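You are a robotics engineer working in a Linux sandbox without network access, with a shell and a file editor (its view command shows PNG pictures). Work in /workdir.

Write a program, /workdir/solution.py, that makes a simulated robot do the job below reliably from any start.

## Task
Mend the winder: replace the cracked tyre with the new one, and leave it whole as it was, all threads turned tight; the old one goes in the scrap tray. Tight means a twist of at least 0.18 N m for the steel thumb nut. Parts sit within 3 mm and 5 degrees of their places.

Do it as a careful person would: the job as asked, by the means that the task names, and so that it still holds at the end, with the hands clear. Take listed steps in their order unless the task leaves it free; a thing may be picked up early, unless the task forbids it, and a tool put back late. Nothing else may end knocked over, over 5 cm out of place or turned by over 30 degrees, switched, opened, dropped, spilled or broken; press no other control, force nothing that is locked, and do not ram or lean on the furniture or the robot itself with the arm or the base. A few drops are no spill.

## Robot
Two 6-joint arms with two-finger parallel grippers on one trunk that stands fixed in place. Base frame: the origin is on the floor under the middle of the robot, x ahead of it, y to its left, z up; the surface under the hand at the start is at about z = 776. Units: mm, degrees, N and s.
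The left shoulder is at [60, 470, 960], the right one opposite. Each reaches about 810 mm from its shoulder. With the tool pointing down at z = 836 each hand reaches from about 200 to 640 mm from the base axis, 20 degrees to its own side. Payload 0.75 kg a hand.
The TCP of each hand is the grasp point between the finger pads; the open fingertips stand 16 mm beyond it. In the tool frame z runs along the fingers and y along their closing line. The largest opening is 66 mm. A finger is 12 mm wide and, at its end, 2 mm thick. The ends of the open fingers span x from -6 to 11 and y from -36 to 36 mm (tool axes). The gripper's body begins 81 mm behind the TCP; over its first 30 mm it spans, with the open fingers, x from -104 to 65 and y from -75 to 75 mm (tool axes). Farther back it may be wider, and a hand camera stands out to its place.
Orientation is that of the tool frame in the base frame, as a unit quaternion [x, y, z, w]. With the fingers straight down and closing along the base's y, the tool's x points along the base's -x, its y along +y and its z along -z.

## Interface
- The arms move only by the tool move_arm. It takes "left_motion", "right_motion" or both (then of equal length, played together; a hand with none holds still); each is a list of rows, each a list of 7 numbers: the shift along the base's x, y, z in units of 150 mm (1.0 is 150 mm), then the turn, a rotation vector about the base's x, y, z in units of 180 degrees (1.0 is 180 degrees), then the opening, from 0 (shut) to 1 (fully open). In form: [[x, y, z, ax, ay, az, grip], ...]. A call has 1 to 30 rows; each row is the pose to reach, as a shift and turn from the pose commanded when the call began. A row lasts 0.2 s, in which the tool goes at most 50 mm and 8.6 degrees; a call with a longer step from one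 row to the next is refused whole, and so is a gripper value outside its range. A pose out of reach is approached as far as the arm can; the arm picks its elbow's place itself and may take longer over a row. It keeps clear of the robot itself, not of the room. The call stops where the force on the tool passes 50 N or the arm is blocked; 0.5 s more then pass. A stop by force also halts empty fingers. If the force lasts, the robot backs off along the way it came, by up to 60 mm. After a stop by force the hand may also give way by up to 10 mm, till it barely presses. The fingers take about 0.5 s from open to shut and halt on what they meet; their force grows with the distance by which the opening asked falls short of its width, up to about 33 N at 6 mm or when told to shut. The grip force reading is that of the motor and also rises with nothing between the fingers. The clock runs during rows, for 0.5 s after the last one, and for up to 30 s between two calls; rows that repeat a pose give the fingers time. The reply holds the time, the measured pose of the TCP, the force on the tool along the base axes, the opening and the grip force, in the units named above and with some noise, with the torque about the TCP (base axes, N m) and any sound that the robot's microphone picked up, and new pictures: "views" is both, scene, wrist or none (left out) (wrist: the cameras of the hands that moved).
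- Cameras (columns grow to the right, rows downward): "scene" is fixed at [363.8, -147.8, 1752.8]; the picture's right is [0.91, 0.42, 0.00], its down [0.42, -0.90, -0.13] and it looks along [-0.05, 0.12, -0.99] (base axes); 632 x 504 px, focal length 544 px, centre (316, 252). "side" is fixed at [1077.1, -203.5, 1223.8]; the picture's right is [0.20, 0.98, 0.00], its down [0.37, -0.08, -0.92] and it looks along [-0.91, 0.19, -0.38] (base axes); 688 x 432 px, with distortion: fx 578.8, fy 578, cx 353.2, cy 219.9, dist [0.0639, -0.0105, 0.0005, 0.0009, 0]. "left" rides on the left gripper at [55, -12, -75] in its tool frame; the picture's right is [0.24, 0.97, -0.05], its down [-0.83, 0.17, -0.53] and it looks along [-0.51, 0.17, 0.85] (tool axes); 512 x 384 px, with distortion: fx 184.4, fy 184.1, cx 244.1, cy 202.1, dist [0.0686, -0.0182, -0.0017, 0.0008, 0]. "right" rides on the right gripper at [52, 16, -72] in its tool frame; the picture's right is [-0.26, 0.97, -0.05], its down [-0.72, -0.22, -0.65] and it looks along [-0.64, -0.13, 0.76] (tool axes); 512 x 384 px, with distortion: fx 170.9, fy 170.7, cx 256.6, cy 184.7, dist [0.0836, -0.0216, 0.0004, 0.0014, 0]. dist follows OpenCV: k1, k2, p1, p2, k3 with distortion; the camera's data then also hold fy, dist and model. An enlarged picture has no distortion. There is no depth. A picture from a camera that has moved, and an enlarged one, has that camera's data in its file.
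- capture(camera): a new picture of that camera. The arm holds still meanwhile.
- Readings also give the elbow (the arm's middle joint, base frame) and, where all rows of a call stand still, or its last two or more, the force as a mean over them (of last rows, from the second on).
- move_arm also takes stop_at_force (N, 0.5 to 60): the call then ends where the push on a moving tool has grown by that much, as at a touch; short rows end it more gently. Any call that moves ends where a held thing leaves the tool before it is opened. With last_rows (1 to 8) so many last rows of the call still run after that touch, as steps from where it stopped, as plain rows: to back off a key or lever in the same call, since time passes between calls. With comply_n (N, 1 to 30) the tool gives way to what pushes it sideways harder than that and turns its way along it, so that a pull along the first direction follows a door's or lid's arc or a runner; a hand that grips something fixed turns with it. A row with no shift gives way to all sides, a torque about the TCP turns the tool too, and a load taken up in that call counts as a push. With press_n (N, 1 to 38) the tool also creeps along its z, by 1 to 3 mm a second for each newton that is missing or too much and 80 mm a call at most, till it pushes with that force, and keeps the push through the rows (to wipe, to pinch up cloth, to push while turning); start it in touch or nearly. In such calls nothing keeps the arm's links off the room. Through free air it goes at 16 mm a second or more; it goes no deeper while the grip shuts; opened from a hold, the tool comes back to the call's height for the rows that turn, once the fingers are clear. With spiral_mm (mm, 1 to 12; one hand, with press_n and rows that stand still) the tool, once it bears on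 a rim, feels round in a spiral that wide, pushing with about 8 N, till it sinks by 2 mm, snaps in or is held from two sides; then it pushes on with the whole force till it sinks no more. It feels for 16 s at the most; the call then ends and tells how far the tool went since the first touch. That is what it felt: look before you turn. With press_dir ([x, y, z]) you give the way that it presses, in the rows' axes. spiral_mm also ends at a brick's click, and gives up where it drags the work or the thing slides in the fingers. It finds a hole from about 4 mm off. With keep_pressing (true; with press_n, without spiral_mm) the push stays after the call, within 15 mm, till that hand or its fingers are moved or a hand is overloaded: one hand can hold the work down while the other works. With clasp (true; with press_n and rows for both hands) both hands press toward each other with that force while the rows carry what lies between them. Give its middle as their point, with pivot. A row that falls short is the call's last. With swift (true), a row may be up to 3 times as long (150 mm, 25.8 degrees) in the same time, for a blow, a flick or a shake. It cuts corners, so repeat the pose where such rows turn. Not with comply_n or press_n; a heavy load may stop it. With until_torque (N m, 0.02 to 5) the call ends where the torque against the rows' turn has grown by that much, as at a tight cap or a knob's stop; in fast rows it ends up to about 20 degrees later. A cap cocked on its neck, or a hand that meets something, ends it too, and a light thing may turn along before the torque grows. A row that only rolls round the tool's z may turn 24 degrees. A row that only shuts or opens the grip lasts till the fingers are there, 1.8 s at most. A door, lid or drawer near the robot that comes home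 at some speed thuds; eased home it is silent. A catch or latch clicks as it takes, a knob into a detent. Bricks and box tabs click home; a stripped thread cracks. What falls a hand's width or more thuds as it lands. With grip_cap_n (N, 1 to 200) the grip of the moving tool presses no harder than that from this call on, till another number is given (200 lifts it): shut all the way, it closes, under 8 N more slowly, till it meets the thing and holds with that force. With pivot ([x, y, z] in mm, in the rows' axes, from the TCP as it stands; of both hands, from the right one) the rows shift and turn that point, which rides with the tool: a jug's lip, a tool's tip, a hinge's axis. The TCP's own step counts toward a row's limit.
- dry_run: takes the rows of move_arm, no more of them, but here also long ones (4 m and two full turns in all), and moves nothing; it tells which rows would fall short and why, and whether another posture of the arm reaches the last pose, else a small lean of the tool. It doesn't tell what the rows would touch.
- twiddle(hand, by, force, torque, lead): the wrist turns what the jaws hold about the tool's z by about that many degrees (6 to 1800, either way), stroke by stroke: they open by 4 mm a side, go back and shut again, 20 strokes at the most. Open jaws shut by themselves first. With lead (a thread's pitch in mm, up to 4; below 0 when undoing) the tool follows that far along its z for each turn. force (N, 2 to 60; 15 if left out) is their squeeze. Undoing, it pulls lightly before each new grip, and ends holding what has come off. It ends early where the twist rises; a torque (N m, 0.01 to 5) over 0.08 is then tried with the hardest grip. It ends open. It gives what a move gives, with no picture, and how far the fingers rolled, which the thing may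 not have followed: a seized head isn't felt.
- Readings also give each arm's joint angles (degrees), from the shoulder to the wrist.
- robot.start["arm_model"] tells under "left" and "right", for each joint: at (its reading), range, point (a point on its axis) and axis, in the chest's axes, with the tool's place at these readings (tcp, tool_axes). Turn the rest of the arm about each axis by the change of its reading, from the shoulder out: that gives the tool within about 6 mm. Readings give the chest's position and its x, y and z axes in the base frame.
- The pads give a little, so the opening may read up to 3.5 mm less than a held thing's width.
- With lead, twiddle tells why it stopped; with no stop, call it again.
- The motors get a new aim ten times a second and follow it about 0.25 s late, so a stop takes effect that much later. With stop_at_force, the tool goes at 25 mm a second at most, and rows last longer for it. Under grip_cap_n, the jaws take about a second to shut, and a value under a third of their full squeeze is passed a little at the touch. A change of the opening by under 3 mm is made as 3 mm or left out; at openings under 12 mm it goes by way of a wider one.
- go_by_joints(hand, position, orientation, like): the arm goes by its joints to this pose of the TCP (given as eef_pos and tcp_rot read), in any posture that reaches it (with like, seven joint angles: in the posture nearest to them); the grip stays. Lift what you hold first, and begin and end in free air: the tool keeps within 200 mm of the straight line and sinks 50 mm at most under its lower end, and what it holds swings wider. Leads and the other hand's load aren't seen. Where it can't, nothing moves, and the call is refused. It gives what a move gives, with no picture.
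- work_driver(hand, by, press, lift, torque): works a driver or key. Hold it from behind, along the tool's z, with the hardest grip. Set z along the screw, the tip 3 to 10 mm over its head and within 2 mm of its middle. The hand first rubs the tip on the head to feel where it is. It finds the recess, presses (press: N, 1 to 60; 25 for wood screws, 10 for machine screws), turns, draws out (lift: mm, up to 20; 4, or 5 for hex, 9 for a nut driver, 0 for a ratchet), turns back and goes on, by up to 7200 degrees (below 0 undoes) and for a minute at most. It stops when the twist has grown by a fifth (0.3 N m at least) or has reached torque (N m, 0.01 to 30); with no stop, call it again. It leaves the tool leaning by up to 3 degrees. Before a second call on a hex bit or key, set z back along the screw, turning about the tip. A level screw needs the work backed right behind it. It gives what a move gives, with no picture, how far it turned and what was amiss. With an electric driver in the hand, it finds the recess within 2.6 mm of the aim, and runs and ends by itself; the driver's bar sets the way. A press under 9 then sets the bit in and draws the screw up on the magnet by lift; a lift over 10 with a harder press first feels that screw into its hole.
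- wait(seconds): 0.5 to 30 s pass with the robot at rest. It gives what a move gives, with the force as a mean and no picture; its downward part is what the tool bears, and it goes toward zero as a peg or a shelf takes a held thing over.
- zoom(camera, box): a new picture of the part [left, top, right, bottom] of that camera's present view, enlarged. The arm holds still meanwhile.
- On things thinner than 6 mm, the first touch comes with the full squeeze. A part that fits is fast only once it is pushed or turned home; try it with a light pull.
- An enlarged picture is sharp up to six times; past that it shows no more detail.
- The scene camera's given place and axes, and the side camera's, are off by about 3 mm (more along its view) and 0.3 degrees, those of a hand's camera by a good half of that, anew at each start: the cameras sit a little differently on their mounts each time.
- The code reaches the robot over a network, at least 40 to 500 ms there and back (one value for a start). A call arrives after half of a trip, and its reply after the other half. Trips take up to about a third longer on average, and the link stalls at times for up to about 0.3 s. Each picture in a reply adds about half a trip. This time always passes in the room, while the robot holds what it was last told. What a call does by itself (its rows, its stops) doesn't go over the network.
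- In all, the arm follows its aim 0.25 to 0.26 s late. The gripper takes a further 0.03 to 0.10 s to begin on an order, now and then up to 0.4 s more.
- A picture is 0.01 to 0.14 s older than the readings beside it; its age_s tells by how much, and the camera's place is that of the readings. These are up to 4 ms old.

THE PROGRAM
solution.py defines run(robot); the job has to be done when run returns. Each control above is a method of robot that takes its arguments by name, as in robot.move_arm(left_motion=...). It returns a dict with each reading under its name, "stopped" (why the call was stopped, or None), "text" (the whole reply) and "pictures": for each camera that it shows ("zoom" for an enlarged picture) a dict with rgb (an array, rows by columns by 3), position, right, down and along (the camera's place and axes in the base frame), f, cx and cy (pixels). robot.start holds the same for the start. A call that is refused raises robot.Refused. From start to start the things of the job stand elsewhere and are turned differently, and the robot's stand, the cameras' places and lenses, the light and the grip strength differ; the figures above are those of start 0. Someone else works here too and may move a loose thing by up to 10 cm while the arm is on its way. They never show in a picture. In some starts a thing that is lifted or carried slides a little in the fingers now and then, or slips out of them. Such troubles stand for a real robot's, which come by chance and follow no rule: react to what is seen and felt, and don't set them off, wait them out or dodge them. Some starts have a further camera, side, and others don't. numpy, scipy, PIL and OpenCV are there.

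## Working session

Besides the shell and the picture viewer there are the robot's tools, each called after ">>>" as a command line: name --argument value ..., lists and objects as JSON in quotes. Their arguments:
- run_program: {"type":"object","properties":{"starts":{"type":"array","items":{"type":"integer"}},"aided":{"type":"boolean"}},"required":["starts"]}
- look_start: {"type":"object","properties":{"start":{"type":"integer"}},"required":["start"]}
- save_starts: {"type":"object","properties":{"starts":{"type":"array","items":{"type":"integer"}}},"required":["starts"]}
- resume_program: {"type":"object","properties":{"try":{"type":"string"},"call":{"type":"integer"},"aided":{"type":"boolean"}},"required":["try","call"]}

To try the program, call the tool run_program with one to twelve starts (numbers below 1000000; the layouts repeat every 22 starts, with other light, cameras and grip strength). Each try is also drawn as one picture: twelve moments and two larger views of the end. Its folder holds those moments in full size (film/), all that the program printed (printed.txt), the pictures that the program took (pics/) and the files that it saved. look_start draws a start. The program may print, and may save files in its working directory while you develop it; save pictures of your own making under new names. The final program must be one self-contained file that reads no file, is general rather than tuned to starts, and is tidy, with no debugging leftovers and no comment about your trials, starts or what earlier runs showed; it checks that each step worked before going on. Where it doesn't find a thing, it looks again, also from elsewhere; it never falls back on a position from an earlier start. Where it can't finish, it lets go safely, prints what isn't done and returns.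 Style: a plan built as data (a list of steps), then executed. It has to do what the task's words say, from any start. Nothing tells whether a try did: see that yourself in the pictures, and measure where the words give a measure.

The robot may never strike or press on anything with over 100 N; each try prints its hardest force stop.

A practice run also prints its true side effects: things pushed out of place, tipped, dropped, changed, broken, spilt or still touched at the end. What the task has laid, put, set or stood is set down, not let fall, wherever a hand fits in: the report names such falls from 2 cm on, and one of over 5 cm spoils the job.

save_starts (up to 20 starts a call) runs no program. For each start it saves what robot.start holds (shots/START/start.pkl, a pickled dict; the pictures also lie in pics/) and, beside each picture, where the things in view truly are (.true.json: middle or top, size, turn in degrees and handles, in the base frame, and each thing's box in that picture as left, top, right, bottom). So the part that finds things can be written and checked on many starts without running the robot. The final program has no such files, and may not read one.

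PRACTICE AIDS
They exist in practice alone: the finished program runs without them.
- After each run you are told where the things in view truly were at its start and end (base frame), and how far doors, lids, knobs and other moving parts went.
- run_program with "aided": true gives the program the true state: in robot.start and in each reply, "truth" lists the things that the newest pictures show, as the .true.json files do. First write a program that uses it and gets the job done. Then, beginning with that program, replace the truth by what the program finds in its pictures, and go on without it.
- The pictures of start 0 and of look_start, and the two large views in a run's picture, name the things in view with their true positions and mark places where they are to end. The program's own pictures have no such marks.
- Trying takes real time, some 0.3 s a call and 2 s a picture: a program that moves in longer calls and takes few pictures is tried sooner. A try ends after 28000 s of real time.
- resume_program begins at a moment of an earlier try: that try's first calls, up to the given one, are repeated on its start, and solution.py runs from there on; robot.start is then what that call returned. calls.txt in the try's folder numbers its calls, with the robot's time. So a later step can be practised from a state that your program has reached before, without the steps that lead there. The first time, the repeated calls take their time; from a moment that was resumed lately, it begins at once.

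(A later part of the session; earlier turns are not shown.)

```bash
cd /workdir && cat src/50_job.py
```

```text
# ---------------------------------------------------------------- choosing grasps

Grasp = namedtuple("Grasp", "arm roll lean")


def lean_of(hold):
    return np.degrees(np.arctan2(-hold[2, 0], -hold[2, 2]))


def tilt_left(hold):
    """How far a part that is held so stays tilted when the hand leans as far as it may to right it."""
    return lean_of(hold) - np.clip(lean_of(hold), LEANS[0] - 2, LEANS[-1] + 2)


def eased(part, hold):
    """The tool's pose over the place where it lays a part down, as near upright as the hold allows."""
    R = turn(hold[:3, 1], tilt_left(hold))
    return part.centred(part.rise(R) * UP, R) @ hold


class Planner(Bench):
    """Chooses which arm takes a part, and how. Leaning the hand lengthens its reach and rights tilted parts."""

    def opening_for(self, part):
        return 2 * part.radius * self.size + 13

    def obstacles(self, part):
        """Points on the winder, on the tray's rim and on the parts other than this one."""
        points = np.vstack([solid.edges[::2, 0] for solid in self.body] + [(*SPOOL, 65), (-78.6, -27, 40)])
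        groups = [apply(sized(self.winder, self.size), points)]
        groups += [apply(sized(self.place_of(other), self.size), other.shape[0].edges[::3, 0])
                   for other in self.parts.values() if other is not part and self.place_of(other) is not None]
        if self.tray is not None:
            rim = circle(80)[:, :2]
            rim = rim / np.abs(rim).max(1, keepdims=True) * (TRAY_HALF - 5)
            groups.append(apply(self.tray, np.c_[rim, np.full(len(rim), 20)]))
        return np.vstack(groups)

    def judge(self, part, more_obstacles=()):
        """A function that tells how awkward a pose of the tool is for an arm that handles this part."""
        hand = hand_shape(2 * part.radius * self.size, self.opening_for(part))
        obstacles = np.vstack([self.obstacles(part), *more_obstacles])
        beyond_stack = obstacles[norm(obstacles[:, :2] - self.winder[:2, 3], axis=1) > 34]

        def awkwardness(arm, T):
            spare = arm.chain.spare_reach(T)
            if spare < -10:
                return HOPELESS - spare
            twist, bend, roll = arm.chain.wrist_angles(T)
            if twist > 70 or not 18 < bend < 118 or roll > 163:
                return HOPELESS
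            points = apply(inv(T), beyond_stack if self.off_spindle(T @ TIPS) < 7 else obstacles)
            cramp = sum(max(1 - hull.distance(points) / wish, 0) ** 2 for hull, wish in zip(hand, (6, 6, 14, 14)))
            cramp += (max(TRUNK_CLEAR - apply(T, [(0, 0, -60), (0, 0, -150)])[:, 0].min(), 0) / 14) ** 2
            return 40 * cramp + 12 * (max(30 - spare, 0) / 20) ** 2 + 40 * max(7 - spare, 0) + roll / 45

        return awkwardness

    def grasp_pose(self, part, grasp, offset=None):
        """The tool's pose for gripping a part across its rim, where it lies now."""
        place = self.place_of(part)
        middle, axis = apply(place, part.middle), place[:3, 2]
        R = turn(UP, grasp.arm.bearing(middle) + grasp.roll) @ turn(LEFT, -grasp.lean) @ DOWN
        R = swing(R[:, 1], R[:, 1] - axis * (axis @ R[:, 1])) @ R
        if offset is None:
            offset = ON_AXIS if part is self.nut and axis @ R[:, 2] < -0.99 else PAD_MIDDLE
        depth = min(part.thickness / 2 - 1, (part.rise(place) - 1.4 - 6 * abs(R[2, 0])) / -R[2, 2])
        return pose(middle, R) @ pose((-offset, 0, depth - FINGERTIP))

    def best_roll(self, arm, place, hold, awkwardness):
        """How awkward this hold is at this place at best, and the roll for that."""
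        return min((awkwardness(arm, arm.over(place, hold, roll)), roll) for roll in ROLLS)

    def best_grasp(self, part, destination, arms, awkwardness):
        """The grasp that suits both the part's place and its destination, and leaves it most nearly upright."""
        @lru_cache(maxsize=None)
        def delivery(arm, lean):
            hold = pose(part.middle, turn(LEFT, -lean) @ DOWN) @ pose((-PAD_MIDDLE, 0, 2 - FINGERTIP))
            trouble = self.best_roll(arm, destination, eased(part, hold), awkwardness)[0]
            if tilt_left(hold) or part is self.nut and (lean or arm is not self.main):
                trouble = DETOUR
            return min(trouble, DETOUR) + abs(tilt_left(hold)) + abs(lean) / 3

        def effort(grasp):
            T = self.grasp_pose(part, grasp)
            lean = 4 * round(lean_of(inv(self.place_of(part)) @ T) / 4)
            return awkwardness(grasp.arm, T) + 60 * abs(T[2, 1]) + 900 * T[2, 1] ** 2 + delivery(grasp.arm, lean)

        for grasp in sorted(itertools.starmap(Grasp, itertools.product(arms, ROLLS, LEANS)), key=effort)[::5]:
            if effort(grasp) < HOPELESS / 2 and grasp.arm.clears_trunk(self.grasp_pose(part, grasp)):
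                return grasp
        if part.level is None:
            part.pose = None
        raise Setback(f"no hand gets at the {part.name}")


# ---------------------------------------------------------------- handling parts

class Handler(Planner):
    """Picks parts up and puts them down."""

    def grip(self, arm, part):
        """Shut the fingers on a part. If they meet something wider under it, try a little higher."""
        for _ in range(3):
            arm.set_grip(0)
            excess = arm.width + 1 - 2 * part.radius * self.size
            if abs(excess) < 3.5:
                return
            arm.set_grip(self.opening_for(part))
            if excess < 0:
                break
            arm.creep(raised(arm.tool, 1.2), 6)
        raise Setback(f"the fingers missed the {part.name}")

    def release(self, arm, part):
        if arm.load:
            part.pose, arm.load = arm.load_pose, None
        arm.bear(0)
        arm.set_grip(self.opening_for(part))

    def board_beside(self, arm, part):
        """Points on the spare tyre's board, if the part lies against it rather than on it."""
        if part.level is not None or self.level_of(part.pose) > 5.5 and angle(part.pose[:3, 2], UP) < 6:
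            return []
        board = Chart(arm.look(), self.table + 8).wood()
        distance = norm(board[:, :2] - part.pose[:2, 3], axis=1) - part.radius * self.size
        near = board[(distance > 4) & (distance < 30)]
        return near if len(near) > 200 else []

    def pick_up(self, part, destination):
        """Get a part into the hand that can best take it to the destination. Returns that arm."""
        for arm in self.arms:
            if arm.load is part:
                return arm
        if self.place_of(part) is None:
            self.find(part)
        grasp = self.best_grasp(part, destination, self.arms, self.judge(part))
        arm = grasp.arm
        self.calibrate(arm)
        self.rise(arm)
        arm.opening = self.opening_for(part)
        self.go_above(arm, self.grasp_pose(part, grasp))
        self.locate(arm, part, 22)
        grasp = self.best_grasp(part, destination, [arm], self.judge(part, self.board_beside(arm, part)))
        clear = part.rise(self.place_of(part)) + 10
        arm.travel(self.aloft(self.grasp_pose(part, grasp)))
        arm.travel(raised(self.grasp_pose(part, grasp), clear + 6), step=8)
        self.locate(arm, part, 8)
        arm.settle(raised(self.grasp_pose(part, grasp), clear), 1.0, 3.0)
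        self.locate(arm, part, 8)
        arm.travel(raised(self.grasp_pose(part, grasp), 2), step=4)
        arm.settle(self.grasp_pose(part, grasp))
        self.grip(arm, part)
        if not self.lift(arm, part):
            raise Setback(f"the {part.name} doesn't come off the spindle")
        return arm

    def lift(self, arm, part):
        """Lift the gripped part. Returns False if it stays fast on the spindle."""
        arm.load, arm.hold = part, inv(self.place_of(part)) @ arm.tool
        part.pose = part.level = None
        return self.draw_off(arm)

    def draw_off(self, arm):
        """Take the load off the spindle if it is on it. If a light pull doesn't free it, let go and return False."""
        part, place = arm.load, arm.load_pose
        level = self.level_of(place)
        if self.off_spindle(place) > part.radius or level > part.entry + 1:
            return True
        for height in (3.5, 4.5):
            before = level
            if not self.lost:
                arm.creep(raised(arm.tool, height), 6)
                level = self.load_level(arm)
            if level < before + height / 2 and level < part.entry + 1:
                arm.bear(3)
                self.release(arm, part)
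                part.pose, part.level = None, self.level_of(place)
                return False
        arm.creep(raised(arm.tool, max(part.entry + 3 - level, 0)), 12, steer=30)
        return True

    def rise(self, arm):
        part = arm.load
        if part and not self.draw_off(arm):
            raise Setback(f"the {part.name} is fast on the spindle")
        super().rise(arm)

    def bring(self, arm, place):
        """Carry the load over a place. Returns the roll that suits that place."""
        hold = eased(arm.load, arm.hold)
        roll = self.best_roll(arm, place, hold, self.judge(arm.load))[1]
        self.go_above(arm, arm.over(place, hold, roll))
        return roll

    def set_down(self, arm, place, roll):
        """Lower the load till the surface bears it, let go, and see how it lies."""
        part = arm.load
        arm.travel(arm.over(raised(place, 28), eased(part, arm.hold), roll), step=10)
        self.inspect_load(arm)
        goal = arm.over(place, eased(part, arm.hold), roll)
        arm.travel(raised(goal, 9), step=5)
        if arm.creep(raised(goal, -12), 2) < 1:
            self.bare = self.tray = None
            raise Setback(f"nothing bears the {part.name} there")
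        self.release(arm, part)
        arm.travel(raised(arm.tool, 40), step=5)
        self.locate(arm, part, 22 if tilt_left(arm.hold) else 8)

    def put_by(self, arm):
        """Lay the load on a free place of the table. No place is tried twice."""
        part, place = arm.load, self.free_place(arm)
        self.bare[norm(self.bare[:, :2] - place[:2, 3], axis=1) < 20, 2] = 0
        roll = self.bring(arm, place)
        chart = Chart(self.look_past_load(arm), self.table)
        if np.sum(norm(chart.points[chart.clutter()] - place[:3, 3], axis=1) < part.radius + 8) > 40:
            self.bare = None
            raise Setback("something has been put on the free place")
        self.set_down(arm, place, roll)

    def fetch(self, part, destination):
        """Pick a part up, and lay it by for a better grasp till it can be delivered. Returns arm and roll."""
        for _ in range(5):
            arm = self.pick_up(part, destination)
            trouble, roll = self.best_roll(arm, destination, arm.hold, self.judge(part))
            askew = part is self.nut and (arm is not self.main or abs(lean_of(arm.hold)) > 5)
            if trouble < DETOUR and not tilt_left(arm.hold) and not askew:
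                return arm, roll
            self.put_by(arm)
        raise Setback(f"no grasp of the {part.name} will do")

    def lay_aside(self, part):
        self.put_by(self.pick_up(part, self.free_place(self.main)))

    def in_tray(self, part):
        return np.all(np.abs(apply(inv(self.tray), part.pose[:3, 3])) < (*(TRAY_HALF - 16), 25))

    def scrap(self, part):
        if self.tray is None:
            self.find_tray()
        arm, expected = self.fetch(part, self.tray)[0], self.tray
        self.bring(arm, expected)
        if not self.spot_tray(self.look_past_load(arm)) or norm((self.tray - expected)[:2, 3]) > 25:
            self.tray = None
            raise Setback("the scrap tray is not where it was")
        self.set_down(arm, self.tray, self.bring(arm, self.tray))
        if not self.in_tray(part):
            raise Setback(f"the {part.name} is not inside the tray")

    def offer(self, arm, roll):
        """Line the load up with the spindle and lower it over its guide, feeling about if it catches."""
        part = arm.load
        self.visit(arm, arm.hold, roll)
        self.inspect_load(arm)
        for level in sorted({STUD_TOP + 8, part.entry + 8}, reverse=True):
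            goal = arm.over(self.on_spindle(level), arm.hold, roll)
            arm.travel(goal, step=5)
            arm.settle(goal, 1.5, 3.0)
            self.sight(arm)
        for aside in np.vstack([np.zeros((2, 3)), circle(5)]):
            for height, across in ((3, 0.8), (2.5, 0.4)):
                self.load_level(arm)
                arm.settle(arm.over(pose(aside) @ self.on_spindle(part.entry + height), arm.hold, roll), across)
            arm.creep(arm.over(pose(aside) @ self.on_spindle(part.seat - 4), arm.hold, roll), 3)
            level = self.load_level(arm)
            if level < part.entry - 1.8 and self.off_spindle(arm.load_pose) < 5:
                return level
            arm.creep(raised(arm.tool, part.entry + 5 - level), 10)
        self.put_by(arm)
        raise Setback(f"the {part.name} doesn't go on")

    def mount(self, part):
        """Put a tyre or the disc on the spindle, and see that it sits there."""
        arm, roll = self.fetch(part, self.on_spindle(part.seat))
        level = self.offer(arm, roll)
        if level > part.seat + 1:
            arm.creep(raised(arm.tool, part.seat - level - 2), 16)
        self.release(arm, part)
        arm.travel(raised(arm.tool, part.height + 6), step=4)
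        part.pose, part.level = None, part.seat
        self.sight(arm)
        found = self.gauge(arm, part, 1.0)
        if (found.support < SURE - 0.1 or self.level_of(found.pose) > part.seat + 1.8
                or self.off_spindle(found.pose) > 2.2 or angle(found.pose[:3, 2], UP) > 4):
            part.level = None
            raise Setback(f"the {part.name} doesn't sit right")


# ---------------------------------------------------------------- the repair

class Mender(Handler):
    """Works the thumb nut, always bearing down on it so that the light winder stays put.

    A nut that runs freely is spun in long strokes on the wrist's axis. There it is near the edge
    of the pads, so a tight nut is wrung in short strokes from their middle instead.
    """
    SPIN, WRING = 160, 40                   # half the length of a stroke
    SPIN_PRESS, WRING_PRESS = 4.0, 6.5

    def __init__(self, robot):
        super().__init__(robot)
        self.drift = np.zeros(3)            # how far the strokes have walked the winder from its place
        self.home = None

    def survey(self):
        self.park()
        self.fixed = {camera: self.look(camera) for camera in self.fixed}
        self.find_winder()
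        self.find_tray()
        self.find(self.parts["new tyre"])
        self.find_bare_places()

    def gauge_nut(self, arm):
        """Measure the nut's level on the stud. From close by the view may mislead, so it counts only from aloft."""
        found = self.gauge(arm, self.nut, 0.25)
        if found.support < SURE - 0.12:
            if self.is_aloft(arm):
                self.nut.level = None
            self.rise(arm)
            raise Setback("the thumb nut is not seen on the stud")
        self.nut.pose, self.nut.level = None, max(self.level_of(found.pose), self.nut.seat)

    def reach_nut(self):
        """Bring the main arm's open fingers down round the nut, unless they are there. Returns that arm."""
        arm = self.main
        if norm((arm.tool - self.place_of(self.nut))[:3, 3]) > 25:
            self.calibrate(arm)
            arm.opening = self.opening_for(self.nut)
            self.visit(arm, pose(R=DOWN), 0)
            self.home = self.winder[:3, 3] - self.drift
            self.gauge_nut(arm)
            goal = self.grasp_pose(self.nut, Grasp(arm, 0, 0))
            arm.settle(raised(goal, 16), 1.5, 3.0)
            arm.travel(raised(goal, 2), step=4)
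        return arm

    def take_nut(self, arm, roll, offset, press):
        """With the open fingers round the nut, roll to the start of a stroke, grip and bear down."""
        if arm.opening < self.opening_for(self.nut):
            self.release(arm, self.nut)
        arm.roll_to(roll)
        self.sight(arm)
        self.drift = self.winder[:3, 3] - self.home
        self.gauge_nut(arm)
        arm.settle(self.grasp_pose(self.nut, Grasp(arm, roll, 0), offset), 0.6, 1.3)
        self.grip(arm, self.nut)
        arm.bear(press)

    def loosen(self):
        arm = self.reach_nut()
        for _ in range(8):
            self.take_nut(arm, -self.WRING, PAD_MIDDLE, self.WRING_PRESS)
            twists = []
            for _ in range(4):
                arm.wring(-self.WRING / 2)
                twists.append(arm.twist(-1))
            self.release(arm, self.nut)
            if np.mean(twists[1:]) < TIGHT / 2:
                return
        raise Setback("the thumb nut doesn't come loose")

    def unscrew(self):
        """Turn the nut off the stud, trying it with a light pull once it may be free. It ends in the hand."""
        nut, arm = self.nut, self.main
        self.loosen()
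        for _ in range(20):
            self.take_nut(arm, -self.SPIN, ON_AXIS, self.SPIN_PRESS)
            nut.level -= PITCH * arm.roll(-2 * self.SPIN) / 360
            if nut.level < nut.seat + 3:
                self.release(arm, nut)
            else:
                arm.bear(0)
                if self.lift(arm, nut):
                    return
        raise Setback("the thumb nut doesn't come off")

    def take_nut_off(self):
        if self.nut.level is not None:
            self.unscrew()
        self.lay_aside(self.nut)

    def start_thread(self):
        """Set the nut on the stud and give it its first turn."""
        arm = self.fetch(self.nut, self.on_spindle(self.nut.seat))[0]
        self.offer(arm, self.SPIN)
        arm.bear(self.SPIN_PRESS)
        turned = arm.roll(2 * self.SPIN, step=12, until_torque=0.15)
        if arm.reply["stopped"]:
            arm.roll(-turned)
            raise Setback("the thumb nut binds")
        level = self.load_level(arm)
        if level > self.nut.entry - 1.8:
            raise Setback("the thread didn't take")
        self.release(arm, self.nut)
        self.nut.pose, self.nut.level = None, level

    def screw_on(self):
        """Spin the nut down till it begins to bear on the disc."""
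        nut = self.nut
        if nut.level is None:
            self.start_thread()
        arm = self.reach_nut()
        for _ in range(14):
            self.take_nut(arm, self.SPIN, ON_AXIS, self.SPIN_PRESS)
            near = nut.level < nut.seat + 2
            nut.level -= PITCH * arm.roll(2 * self.SPIN, step=11 if near else 22, until_torque=0.09) / 360
            seated = near and arm.reply["stopped"]
            self.release(arm, nut)
            if seated:
                return
        self.unscrew()
        raise Setback("the thumb nut doesn't run down")

    def slide_back(self):
        """If the strokes have walked the winder far, slide it back by the nut."""
        for _ in range(3):
            if norm(self.drift) > 18 and self.nut.level is not None:
                arm = self.reach_nut()
                self.take_nut(arm, 90, PAD_MIDDLE, 0)
                arm.travel(pose(-self.drift) @ arm.tool, step=3)
                self.release(arm, self.nut)
                self.sight(arm, search=15)
                self.drift = self.winder[:3, 3] - self.home

    def tighten(self):
        """Wring the nut in small steps till its twist is well beyond tight; single readings are noisy.

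        The margin shrinks from stroke to stroke, for slippery pads may not reach the first one.
        """
        if self.nut.level is None:
            self.screw_on()
        arm, held = self.reach_nut(), 0.0
        for margin in np.linspace(2.2, 1.5, 8):
            self.take_nut(arm, self.WRING, PAD_MIDDLE, self.WRING_PRESS)
            twists = []
            while held < margin * TIGHT and len(twists) < 2 * self.WRING / 5:
                arm.wring(5)
                twists.append(arm.twist())
                held = max(held, sum(twists[-4:]) / 4)
            self.release(arm, self.nut)
            if held >= margin * TIGHT:
                print(f"The thumb nut holds {held:.2f} N m.")
                return
        raise Setback("the thumb nut doesn't get tight")

    def review(self):
        """See that the nut is down on the stack and that the cracked tyre still lies in the tray."""
        if self.nut.level is None:
            self.tighten()
        self.visit(self.main, pose(R=DOWN), 0)
        self.gauge_nut(self.main)
        if abs(self.nut.level - self.nut.seat) > 2:
            raise Setback("the thumb nut stands proud")
        cracked = self.parts["cracked tyre"]
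        self.find_tray()
        self.find(cracked)
        if not self.in_tray(cracked):
            self.scrap(cracked)

    def withdraw(self):
        """Lay down what the hands hold, open them and take them clear."""
        for arm in self.arms:
            if arm.load:
                self.put_by(arm)
            elif arm.opening == 0:
                self.release(arm, self.nut)
        self.park()


# ---------------------------------------------------------------- the plan

Step = namedtuple("Step", "what action parts")

PLAN = [
    Step("find the winder, the tray and the new tyre", Mender.survey, []),
    Step("unscrew the thumb nut and lay it aside", Mender.take_nut_off, []),
    Step("lay the clamp disc aside", Mender.lay_aside, ["clamp disc"]),
    Step("put the cracked tyre in the scrap tray", Mender.scrap, ["cracked tyre"]),
    Step("fit the new tyre", Mender.mount, ["new tyre"]),
    Step("put the clamp disc back", Mender.mount, ["clamp disc"]),
    Step("screw the thumb nut on", Mender.screw_on, []),
    Step("keep the winder in its place", Mender.slide_back, []),
    Step("tighten the thumb nut", Mender.tighten, []),
    Step("look the work over", Mender.review, []),
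    Step("take the hands clear", Mender.withdraw, []),
]
ATTEMPTS = 10


def carry_out(mender, step):
    """Try a step a few times over. Returns whether it has worked."""
    for attempt in range(ATTEMPTS):
        try:
            if attempt and mender.lost:
                mender.find_winder()
            step.action(mender, *(mender.parts[name] for name in step.parts))
            return True
        except (Setback, mender.robot.Refused) as setback:
            print(f"{step.what}: {setback}")
    return False


def run(robot):
    mender = Mender(robot)
    for number, step in enumerate(PLAN):
        if not carry_out(mender, step):
            carry_out(mender, PLAN[-1])
            print("Not done: " + "; ".join(rest.what for rest in PLAN[number:-1] or [step]))
            return
    print("The winder is mended.")
```

```bash
cd /workdir && cat src/40_bench.py src/28_chart.py
```

```text
# ---------------------------------------------------------------- knowing where things are

class Bench:
    """The winder, the tray and the parts, as the cameras last showed them."""

    def __init__(self, robot):
        self.robot = robot
        self.arms = [Arm(robot, side) for side in ("left", "right")]
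        self.main = None                    # the arm that is nearer to the spindle
        self.fixed = {name: View(picture) for name, picture in robot.start["pictures"].items()
                      if name in ("scene", "side")}
        self.parts = {part.name: part for part in parts_list()}
        self.nut = self.parts["thumb nut"]
        self.body = winder_body() + spindle_shape()
        self.table, self.size, self.eye_height = TABLE_GUESS, 1.0, None
        self.winder = self.tray = None
        self.lost = True                    # the winder has to be looked for
        self.bare = None                    # rows of x, y and the room round that place

    def on_spindle(self, level):
        return raised(self.winder, level * self.size)

    def place_of(self, part):
        return part.pose if part.level is None else self.on_spindle(part.level)

    def level_of(self, T):
        return (T[2, 3] - self.table) / self.size

    def off_spindle(self, T):
        return norm((T - self.winder)[:2, 3])

    def stack(self):
        return [part for part in self.parts.values() if part.level is not None]

    def winder_shape(self):
        return self.body + [part.cover(part.level) for part in self.stack()]

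    def match(self, view, solids, T, freedom, search, tries=2):
        found = fit(view, solids, sized(T, self.size), (*freedom, 0), search, tries)
        return found._replace(pose=sized(found.pose, 1 / self.size))

    # Getting about

    def aloft(self, T, height=ALOFT):
        return raised(T, self.table + height - T[2, 3])

    def is_aloft(self, arm):
        return arm.tool[2, 3] > self.table + ALOFT - 8

    def rise(self, arm):
        if not self.is_aloft(arm):
            arm.travel(self.aloft(arm.tool), step=8)

    def park(self, *arms):
        for arm in arms or self.arms:
            if not arm.parked:
                self.rise(arm)
                arm.travel(arm.over(pose(arm.chain.shoulder * (1, 1.1, 1) + (240, 0, 40)), pose(R=DOWN)))
                arm.parked = True

    def go_above(self, arm, T, height=ALOFT):
        self.park(*(other for other in self.arms if other is not arm))
        self.rise(arm)
        arm.travel(self.aloft(T, height))

    def look(self, camera, point=None, radius=None):
        return View(photograph(self.robot, camera, self.fixed[camera], point, radius))

    def look_past_load(self, arm, margin=5.0):
        view = arm.look()
        if arm.load:
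            view.screens.append((arm.load.cover(margin=margin), sized(arm.load_pose, self.size)))
        return view

    def outlooks(self):
        """Ways of looking over the table: the fixed cameras, then the free hands from several places."""
        self.park()
        for camera in sorted(self.fixed):
            yield partial(self.look, camera)
        for arm in self.arms:
            for x, y in () if arm.load else ((420, 90), (460, 280), (330, 330)):
                place = pose((x, np.copysign(y, arm.chain.shoulder[1]), 0))
                self.go_above(arm, arm.over(place, pose(R=DOWN)), 190)
                yield arm.look

    # The winder

    def find_winder(self):
        for look in self.outlooks():
            guesses = [raised(guess, -16) for guess in Chart(look(), self.table + 16).winder_guesses()]
            view = look((guesses[0] + guesses[1])[:3, 3] / 2 + 20 * UP, 125)
            found = max((fit(view, self.winder_shape(), sized(guess, self.size), (8, 8, 0, 0.5, 0.5, 6, 4), 10)
                         for guess in guesses), key=lambda f: f.support)
            if found.support > SURE:
                if not any(arm.calibrated for arm in self.arms):
                    self.size, self.eye_height = norm(found.pose[:3, 0]), view.eye[2] - self.table
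                self.winder = pose((*found.pose[:2, 3], self.table), turn(UP, heading(found.pose[:, 0])))
                self.main = min(self.arms, key=lambda arm: arm.radius(self.winder[:3, 3]))
                self.lost = False
                return
        raise Setback("the winder is not to be seen")

    def sight(self, arm, search=0.0):
        """Fit the winder in the hand's view. That gives its place, and the tool's true tilt and height."""
        view, freedom = self.look_past_load(arm, 0), (20, 20, 20, 8, 8, 8)
        fits = [self.match(view, self.winder_shape(), self.winder, freedom, search or 6, 3 if search else 1)]
        if fits[0].support < SURE + 0.1:
            guesses = [raised(guess, -16) for guess in Chart(view, self.table + 16).winder_guesses()]
            fits += [self.match(view, self.winder_shape(), guess, freedom, 30, 3) for guess in [fits[0].pose] + guesses]
        found = max(fits, key=lambda f: f.support)
        if found.support < SURE - 0.06 or angle(found.pose[:3, 2], UP) > 12:
            self.lost = True
            raise Setback("the winder is not where it was")
        tool, relative = arm.tool, inv(arm.tool) @ found.pose
        tool = pose(tool[:3, 3], swing(found.pose[:3, 2], UP) @ tool[:3, :3])
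        arm.learn(raised(tool, self.table - (tool @ relative)[2, 3]))
        self.winder = arm.tool @ relative

    def visit(self, arm, hold, roll):
        """Go over the spindle, wherever it has got to."""
        for _ in range(3):
            expected = self.winder
            self.go_above(arm, arm.over(expected, hold, roll))
            self.sight(arm, search=15)
            if self.off_spindle(expected) < 15:
                return
        raise Setback("the winder doesn't stay put")

    def calibrate(self, arm):
        """Before an arm's first job: set its camera by the fingertips and its readings by the winder."""
        if arm.calibrated:
            return
        self.go_above(arm, arm.over(self.winder, pose(R=DOWN)), ALOFT + 36)
        arm.calibrate_camera()
        self.sight(arm, search=30)
        if not any(other.calibrated for other in self.arms):
            self.size *= 1 + arm.error[2] / self.eye_height
            self.table -= arm.error[2]
            self.winder[2, 3], arm.error[2] = self.table, 0.0
        if arm is self.main:
            self.find_wrist_axis(arm)
        arm.calibrated = True

    def find_wrist_axis(self, arm):
        """Shift the camera's place until the stud seems to stand still while the wrist rolls."""
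        arm.travel(self.aloft(arm.over(self.winder, pose(R=DOWN))), step=8)
        rows, seen = [], []
        for roll in (120, 0, -120):
            arm.roll_to(roll)
            self.sight(arm, search=10)
            rows.append(np.hstack([np.eye(2), -arm.tool[:2, :2]]))
            seen.append(self.winder[:2, 3])
        x, y = np.linalg.lstsq(np.vstack(rows), np.concatenate(seen), rcond=None)[0][2:]
        ray = (0, 0, self.level_of(arm.tool) - STUD_TOP) - arm.mount[:3, 3]
        arm.mount = pose((x, y, ray[2] * (ray[:2] @ (x, y)) / (ray[:2] @ ray[:2]))) @ arm.mount

    # The tray and free places

    def spot_tray(self, view):
        found = Chart(view, self.table + 16).tray()
        self.tray = None if found is None else raised(found, -12)
        return found is not None

    def find_tray(self):
        if not any(self.spot_tray(look()) for look in self.outlooks()):
            raise Setback("the scrap tray is not to be seen")

    def find_bare_places(self):
        """Chart the bare places on the table that the main arm reaches with ease."""
        for look in self.outlooks():
            chart = Chart(look(), self.table)
            room = chart.room(self.winder[:3, 3])
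            usable = (room > 32) & (np.abs(self.main.radius(chart.points) - 430) < 150)
            if usable.sum() > 200:
                self.bare = np.c_[chart.points[usable, :2], room[usable]]
                return
        raise Setback("there is no bare place on the table")

    def free_place(self, arm):
        """The best place for this arm to lay a part on: roomy, near the winder and within reach."""
        if self.bare is None:
            self.find_bare_places()
        points, room = self.bare[:, :2], self.bare[:, 2]
        for part in self.parts.values():
            if part.pose is not None:
                room = np.minimum(room, norm(points - part.pose[:2, 3], axis=1) - part.radius)
        strain = sum(np.maximum(user.radius(points) - 535, 0) for user in (arm, self.main))
        strain += 2 * np.maximum(TRUNK_CLEAR + 70 - points[:, 0], 0)
        appeal = np.minimum(room, 55) - 0.12 * norm(points - self.winder[:2, 3], axis=1) - 0.3 * strain
        best = np.argmax(appeal - 1000 * (room < 30))
        if room[best] < 30:
            self.bare = None
            raise Setback("there is no free place on the table")
        return pose((*points[best], self.table))

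    # The parts

    def at_rest(self, eye, point, part, R):
        """The pose of a part that is turned so and seen towards this point: on the winder or on the table."""
        plate, motor = self.body[:2]
        top = max([37.5] + [other.level + other.height for other in self.stack()])
        floors = [(top, -18, 18)] + [(block.high[2], block.low[:2], block.high[:2]) for block in (motor, plate)]
        for level, low, high in floors + [(3, -np.inf, np.inf)]:
            z = self.table + (level + part.rise(R)) * self.size
            middle = eye + (point - eye) * (eye[2] - z) / (eye[2] - point[2])
            local = apply(inv(sized(self.winder, self.size)), middle)[:2]
            if np.all((low < local) & (local < high)):
                return part.centred(middle, R)

    def recognise(self, view, part, guess, search):
        """The part's fit in this view, whichever way it lies near the guess, or None. Lying flat is likelier."""
        def odds(found):
            return merit(found) * (1.15 if abs(found.pose[2, 2]) > 0.996 else 1)

        guesses = [guess] + [part.centred(apply(guess, part.middle), R) for R in part.ways_to_lie()]
        freedom = (10, 10, 10, 12, 12, 0)
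        fits = sorted((self.match(view, part.shape, T, freedom, search, 1) for T in guesses), key=odds)
        best = max(fits + [self.match(view, part.shape, found.pose, freedom, 5) for found in fits[-4:]], key=odds)
        if part.reversible and best.pose[2, 2] < 0:
            best = best._replace(pose=part.centred(apply(best.pose, part.middle), best.pose[:3, :3] @ DOWN))
        return best if best.weakest > SURE / 2 and best.weakest + best.support / 2 > SURE else None

    def is_double(self, view, part, T):
        """Whether this view shows another round thing of the part's size at this pose."""
        point = apply(T, part.middle)
        rounds = [(other.radius, apply(self.place_of(other), other.middle)) for other in self.parts.values()
                  if self.place_of(other) is not None]
        rounds += [(drum.radius, apply(sized(self.winder, self.size), (*drum.at, drum.top)))
                   for drum in self.body if isinstance(drum, Drum) and (drum.at.any() or not self.stack())]
        return any(norm(view.project(point) - view.project(middle)) < 0.7 * radius * view.pixels_per_mm(middle)
                   for radius, middle in rounds if abs(radius - part.radius) < 2)

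    def seek(self, look, part):
        """Look for a part in all that one camera shows."""
        view, height, radius = look(), self.table + part.height, part.radius * self.size
        chart = Chart(view, height)
        points = chart.rounds(radius, part.tint, 3)
        for earlier in self.fixed.values():
            if norm(earlier.eye - view.eye) < 1:
                points += chart.news(Chart(earlier, height), radius, part.tint, 8)
        fits = []
        for point in points:
            guess = self.at_rest(view.eye, point, part, np.eye(3))
            if self.is_double(view, part, guess) or any(found.weakest > SURE - 0.1 for found in fits):
                continue
            found = self.recognise(look(apply(guess, part.middle), 55), part, guess, 15)
            if found and not self.is_double(view, part, found.pose):
                fits.append(found)
        if fits:
            best = max(fits, key=merit).pose
            part.pose = self.at_rest(view.eye, apply(best, part.middle), part, best[:3, :3])
        return bool(fits)

    def find(self, part):
        part.pose = None
        if not any(self.seek(look, part) for look in self.outlooks()):
            raise Setback(f"the {part.name} is not to be seen")

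    def locate(self, arm, part, search):
        """Measure a part's pose with the hand that hovers over it."""
        expected = apply(self.place_of(part), part.middle)
        at_spindle = self.off_spindle(pose(expected)) < 40
        if at_spindle:
            self.sight(arm, search)
        if part.level is None:
            view = arm.look(expected, part.radius + 15 + search)
            view.screens += [(solid, sized(self.winder, self.size)) for solid in self.winder_shape() if at_spindle]
            found = self.recognise(view, part, part.pose, search)
            sound = found and self.level_of(found.pose @ pose(part.middle)) > part.rise(found.pose) - 8
            part.pose = found.pose if sound else None
        place = self.place_of(part)
        if place is None or norm((apply(place, part.middle) - expected)[:2]) > search + 8:
            raise Setback(f"the {part.name} is not where it was")

    def gauge(self, arm, part, play):
        """The fit of the topmost part on the spindle, which has this much play there."""
        guess = self.place_of(part)
        stud = can(3, 0, max(STUD_TOP - part.level, 1))
        view = arm.look(apply(guess, part.middle), part.radius + 18)
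        return self.match(view, part.shape + [stud], guess, (play, play, 5, 3 * play, 3 * play, 0), 4, 1)

    def inspect_load(self, arm):
        """Measure how the part sits in the fingers now. Returns its pose."""
        part, guess = arm.load, arm.load_pose
        guess = guess @ pose(R=turn(UP, heading(arm.hold[:, 1]) - 90))
        view = arm.look(apply(guess, part.middle), part.radius + 18)
        found = self.match(view, part.shape, guess, (4, 1, 4, 2, 6, 0), 6)
        if found.support > SURE - 0.1:
            arm.hold = inv(found.pose) @ arm.tool
        return arm.load_pose

    def load_level(self, arm):
        self.sight(arm)
        return self.level_of(self.inspect_load(arm))


# ---------------------------------------------------------------- the table seen from above

class Chart:
    """A view redrawn from straight above at one height. Its colours are relative to the table's."""
    CELL = 2.0

    def __init__(self, view, height):
        x, y = np.meshgrid(np.arange(180, 760, self.CELL), np.arange(-560, 560, self.CELL), indexing="ij")
        self.points = np.dstack([x, y, np.full(x.shape, height)])
        self.seen = view.shows(self.points.reshape(-1, 3)).reshape(x.shape)
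        colour = log_colour(view.sample(view.project(self.points)))
        middle = self.seen & (np.abs(x - 490) < 140) & (np.abs(y) < 330)
        samples = colour[middle if middle.sum() > 500 else np.ones_like(middle)]
        self.table = np.median(samples[samples[:, 0] > np.median(samples[:, 0]) - 0.15], axis=0)
        self.colour = colour - self.table

    def stencil(self, radius):
        """Cell offsets in mm, as complex numbers, for a kernel of this radius."""
        span = np.arange(-int(radius / self.CELL), int(radius / self.CELL) + 1) * self.CELL
        return span[:, None] + 1j * span

    def peaks(self, score, count):
        top = (score == ndimage.maximum_filter(score, 11)) & (score > 0) & self.seen
        return list(self.points[top][np.argsort(-score[top])[:count]])

    def oblong(self, shade, half):
        """The pose of the oblong of this half size that the shaded cells fill best, and how well they do."""
        weights, fits = ((np.clip(shade, 0, 1) - 0.5) * self.seen).astype(np.float32), []
        for yaw in range(0, 180, 4):
            cells = self.stencil(norm(half) + 14) * np.exp(-1j * np.radians(yaw))
            beyond = np.maximum(np.abs(cells.real) - half[0], np.abs(cells.imag) - half[1])
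            inner, border = np.clip(-beyond / 8, 0, 1), np.clip(beyond / 8, 0, 1) * (beyond < 14)
            kernel = inner / inner.sum() - border / border.sum()
            scores = cv2.filter2D(weights, -1, kernel)
            fits.append((scores.max(), yaw, scores.argmax(), kernel))
        score, yaw, cell, kernel = max(fits)
        in_view = cv2.filter2D(self.seen / 2, -1, np.abs(kernel)).flat[cell]
        return pose(self.points.reshape(-1, 3)[cell], turn(UP, yaw)), score / max(in_view, 0.25)

    def winder_guesses(self):
        """The two poses of the winder that suit the best blue oblong of its size."""
        plate = winder_body()[0]
        blue = -(self.colour[..., 1] + self.colour[..., 2] + 0.1) / 0.25
        place = self.oblong(blue, (plate.high - plate.low)[:2] / 2)[0]
        return [place @ pose(R=turn(UP, more)) @ pose(-(plate.high + plate.low) / 2) for more in (0, 180)]

    def tray(self):
        """The pose of the red tray, or None."""
        place, score = self.oblong((self.colour[..., 2] - 0.26) / 0.2, TRAY_HALF)
        return place if score > 0.7 else None

    def rounds(self, radius, tint, count):
        """The likeliest places of a round thing of this radius and colour."""
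        cells = self.stencil(radius + 5)
        rim = np.exp(-0.5 * ((np.abs(cells) - radius) / 1.8) ** 2)
        wanted = rim / rim.sum() * np.exp(2j * np.angle(cells))
        across, slant = cv2.split(edge_directions(self.colour, 0.04) * self.seen[..., None])
        roundness = cv2.filter2D(slant, -1, wanted.imag) - cv2.filter2D(across, -1, wanted.real)
        face = (np.abs(cells) > 0.6 * radius) & (np.abs(cells) < 0.92 * radius)
        return self.peaks(roundness * likeness(cv2.filter2D(self.colour, -1, face / face.sum()), tint), count)

    def news(self, earlier, radius, tint, count):
        """The likeliest places of a thing of this radius and colour that an earlier chart doesn't show."""
        bounds = [limit(earlier.colour, (3, 3, 1)) for limit in (ndimage.minimum_filter, ndimage.maximum_filter)]
        change = norm((self.colour - np.clip(self.colour, *bounds)) / (0.15, 0.15, 0.1), axis=2)
        score = np.minimum(change, 1) ** 2 * (0.3 + likeness(self.colour, tint)) * self.seen
        return self.peaks(cv2.GaussianBlur(score, (0, 0), 0.55 * radius / self.CELL) - 0.08, count)

    def clutter(self):
        """The cells whose colour isn't the table's."""
        return self.seen & np.any(np.abs(cv2.blur(self.colour, (3, 3))) > (0.6, 0.13, 0.09), axis=2)

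    def room(self, near):
        """Each cell's distance from clutter and from the edges of the table that bears the given point."""
        def distances(free):
            return ndimage.distance_transform_edt(np.pad(free, 1))[1:-1, 1:-1] * self.CELL

        edges = norm(edge_directions(cv2.GaussianBlur(self.colour, (0, 0), 1.2), 0.035), axis=2)
        bare = self.seen & ~self.clutter()
        patches = ndimage.label(distances(bare & (edges < 0.5)) > 10)[0]
        offset = self.points - near
        behind = (norm(offset, axis=2) < 180) & (offset[..., 0] > 0.3 * np.abs(offset[..., 1]))
        cells = np.argwhere(np.isin(patches, patches[behind & (patches > 0)]) | behind)
        top = cv2.fillConvexPoly(np.zeros(bare.shape, np.uint8), cv2.convexHull(cells[:, ::-1]), 1)
        return distances(bare & (edges < 0.8) & (top > 0))

    def wood(self):
        """The places that have the colour of the spare tyre's board."""
        return self.points[self.seen & (self.colour[..., 1] > 0.16) & (self.colour[..., 0] > -0.55)]


def likeness(colour, tint):
    return np.exp(-0.5 * (((colour - tint) / (0.5, 0.3, 0.2)) ** 2).sum(-1))
```

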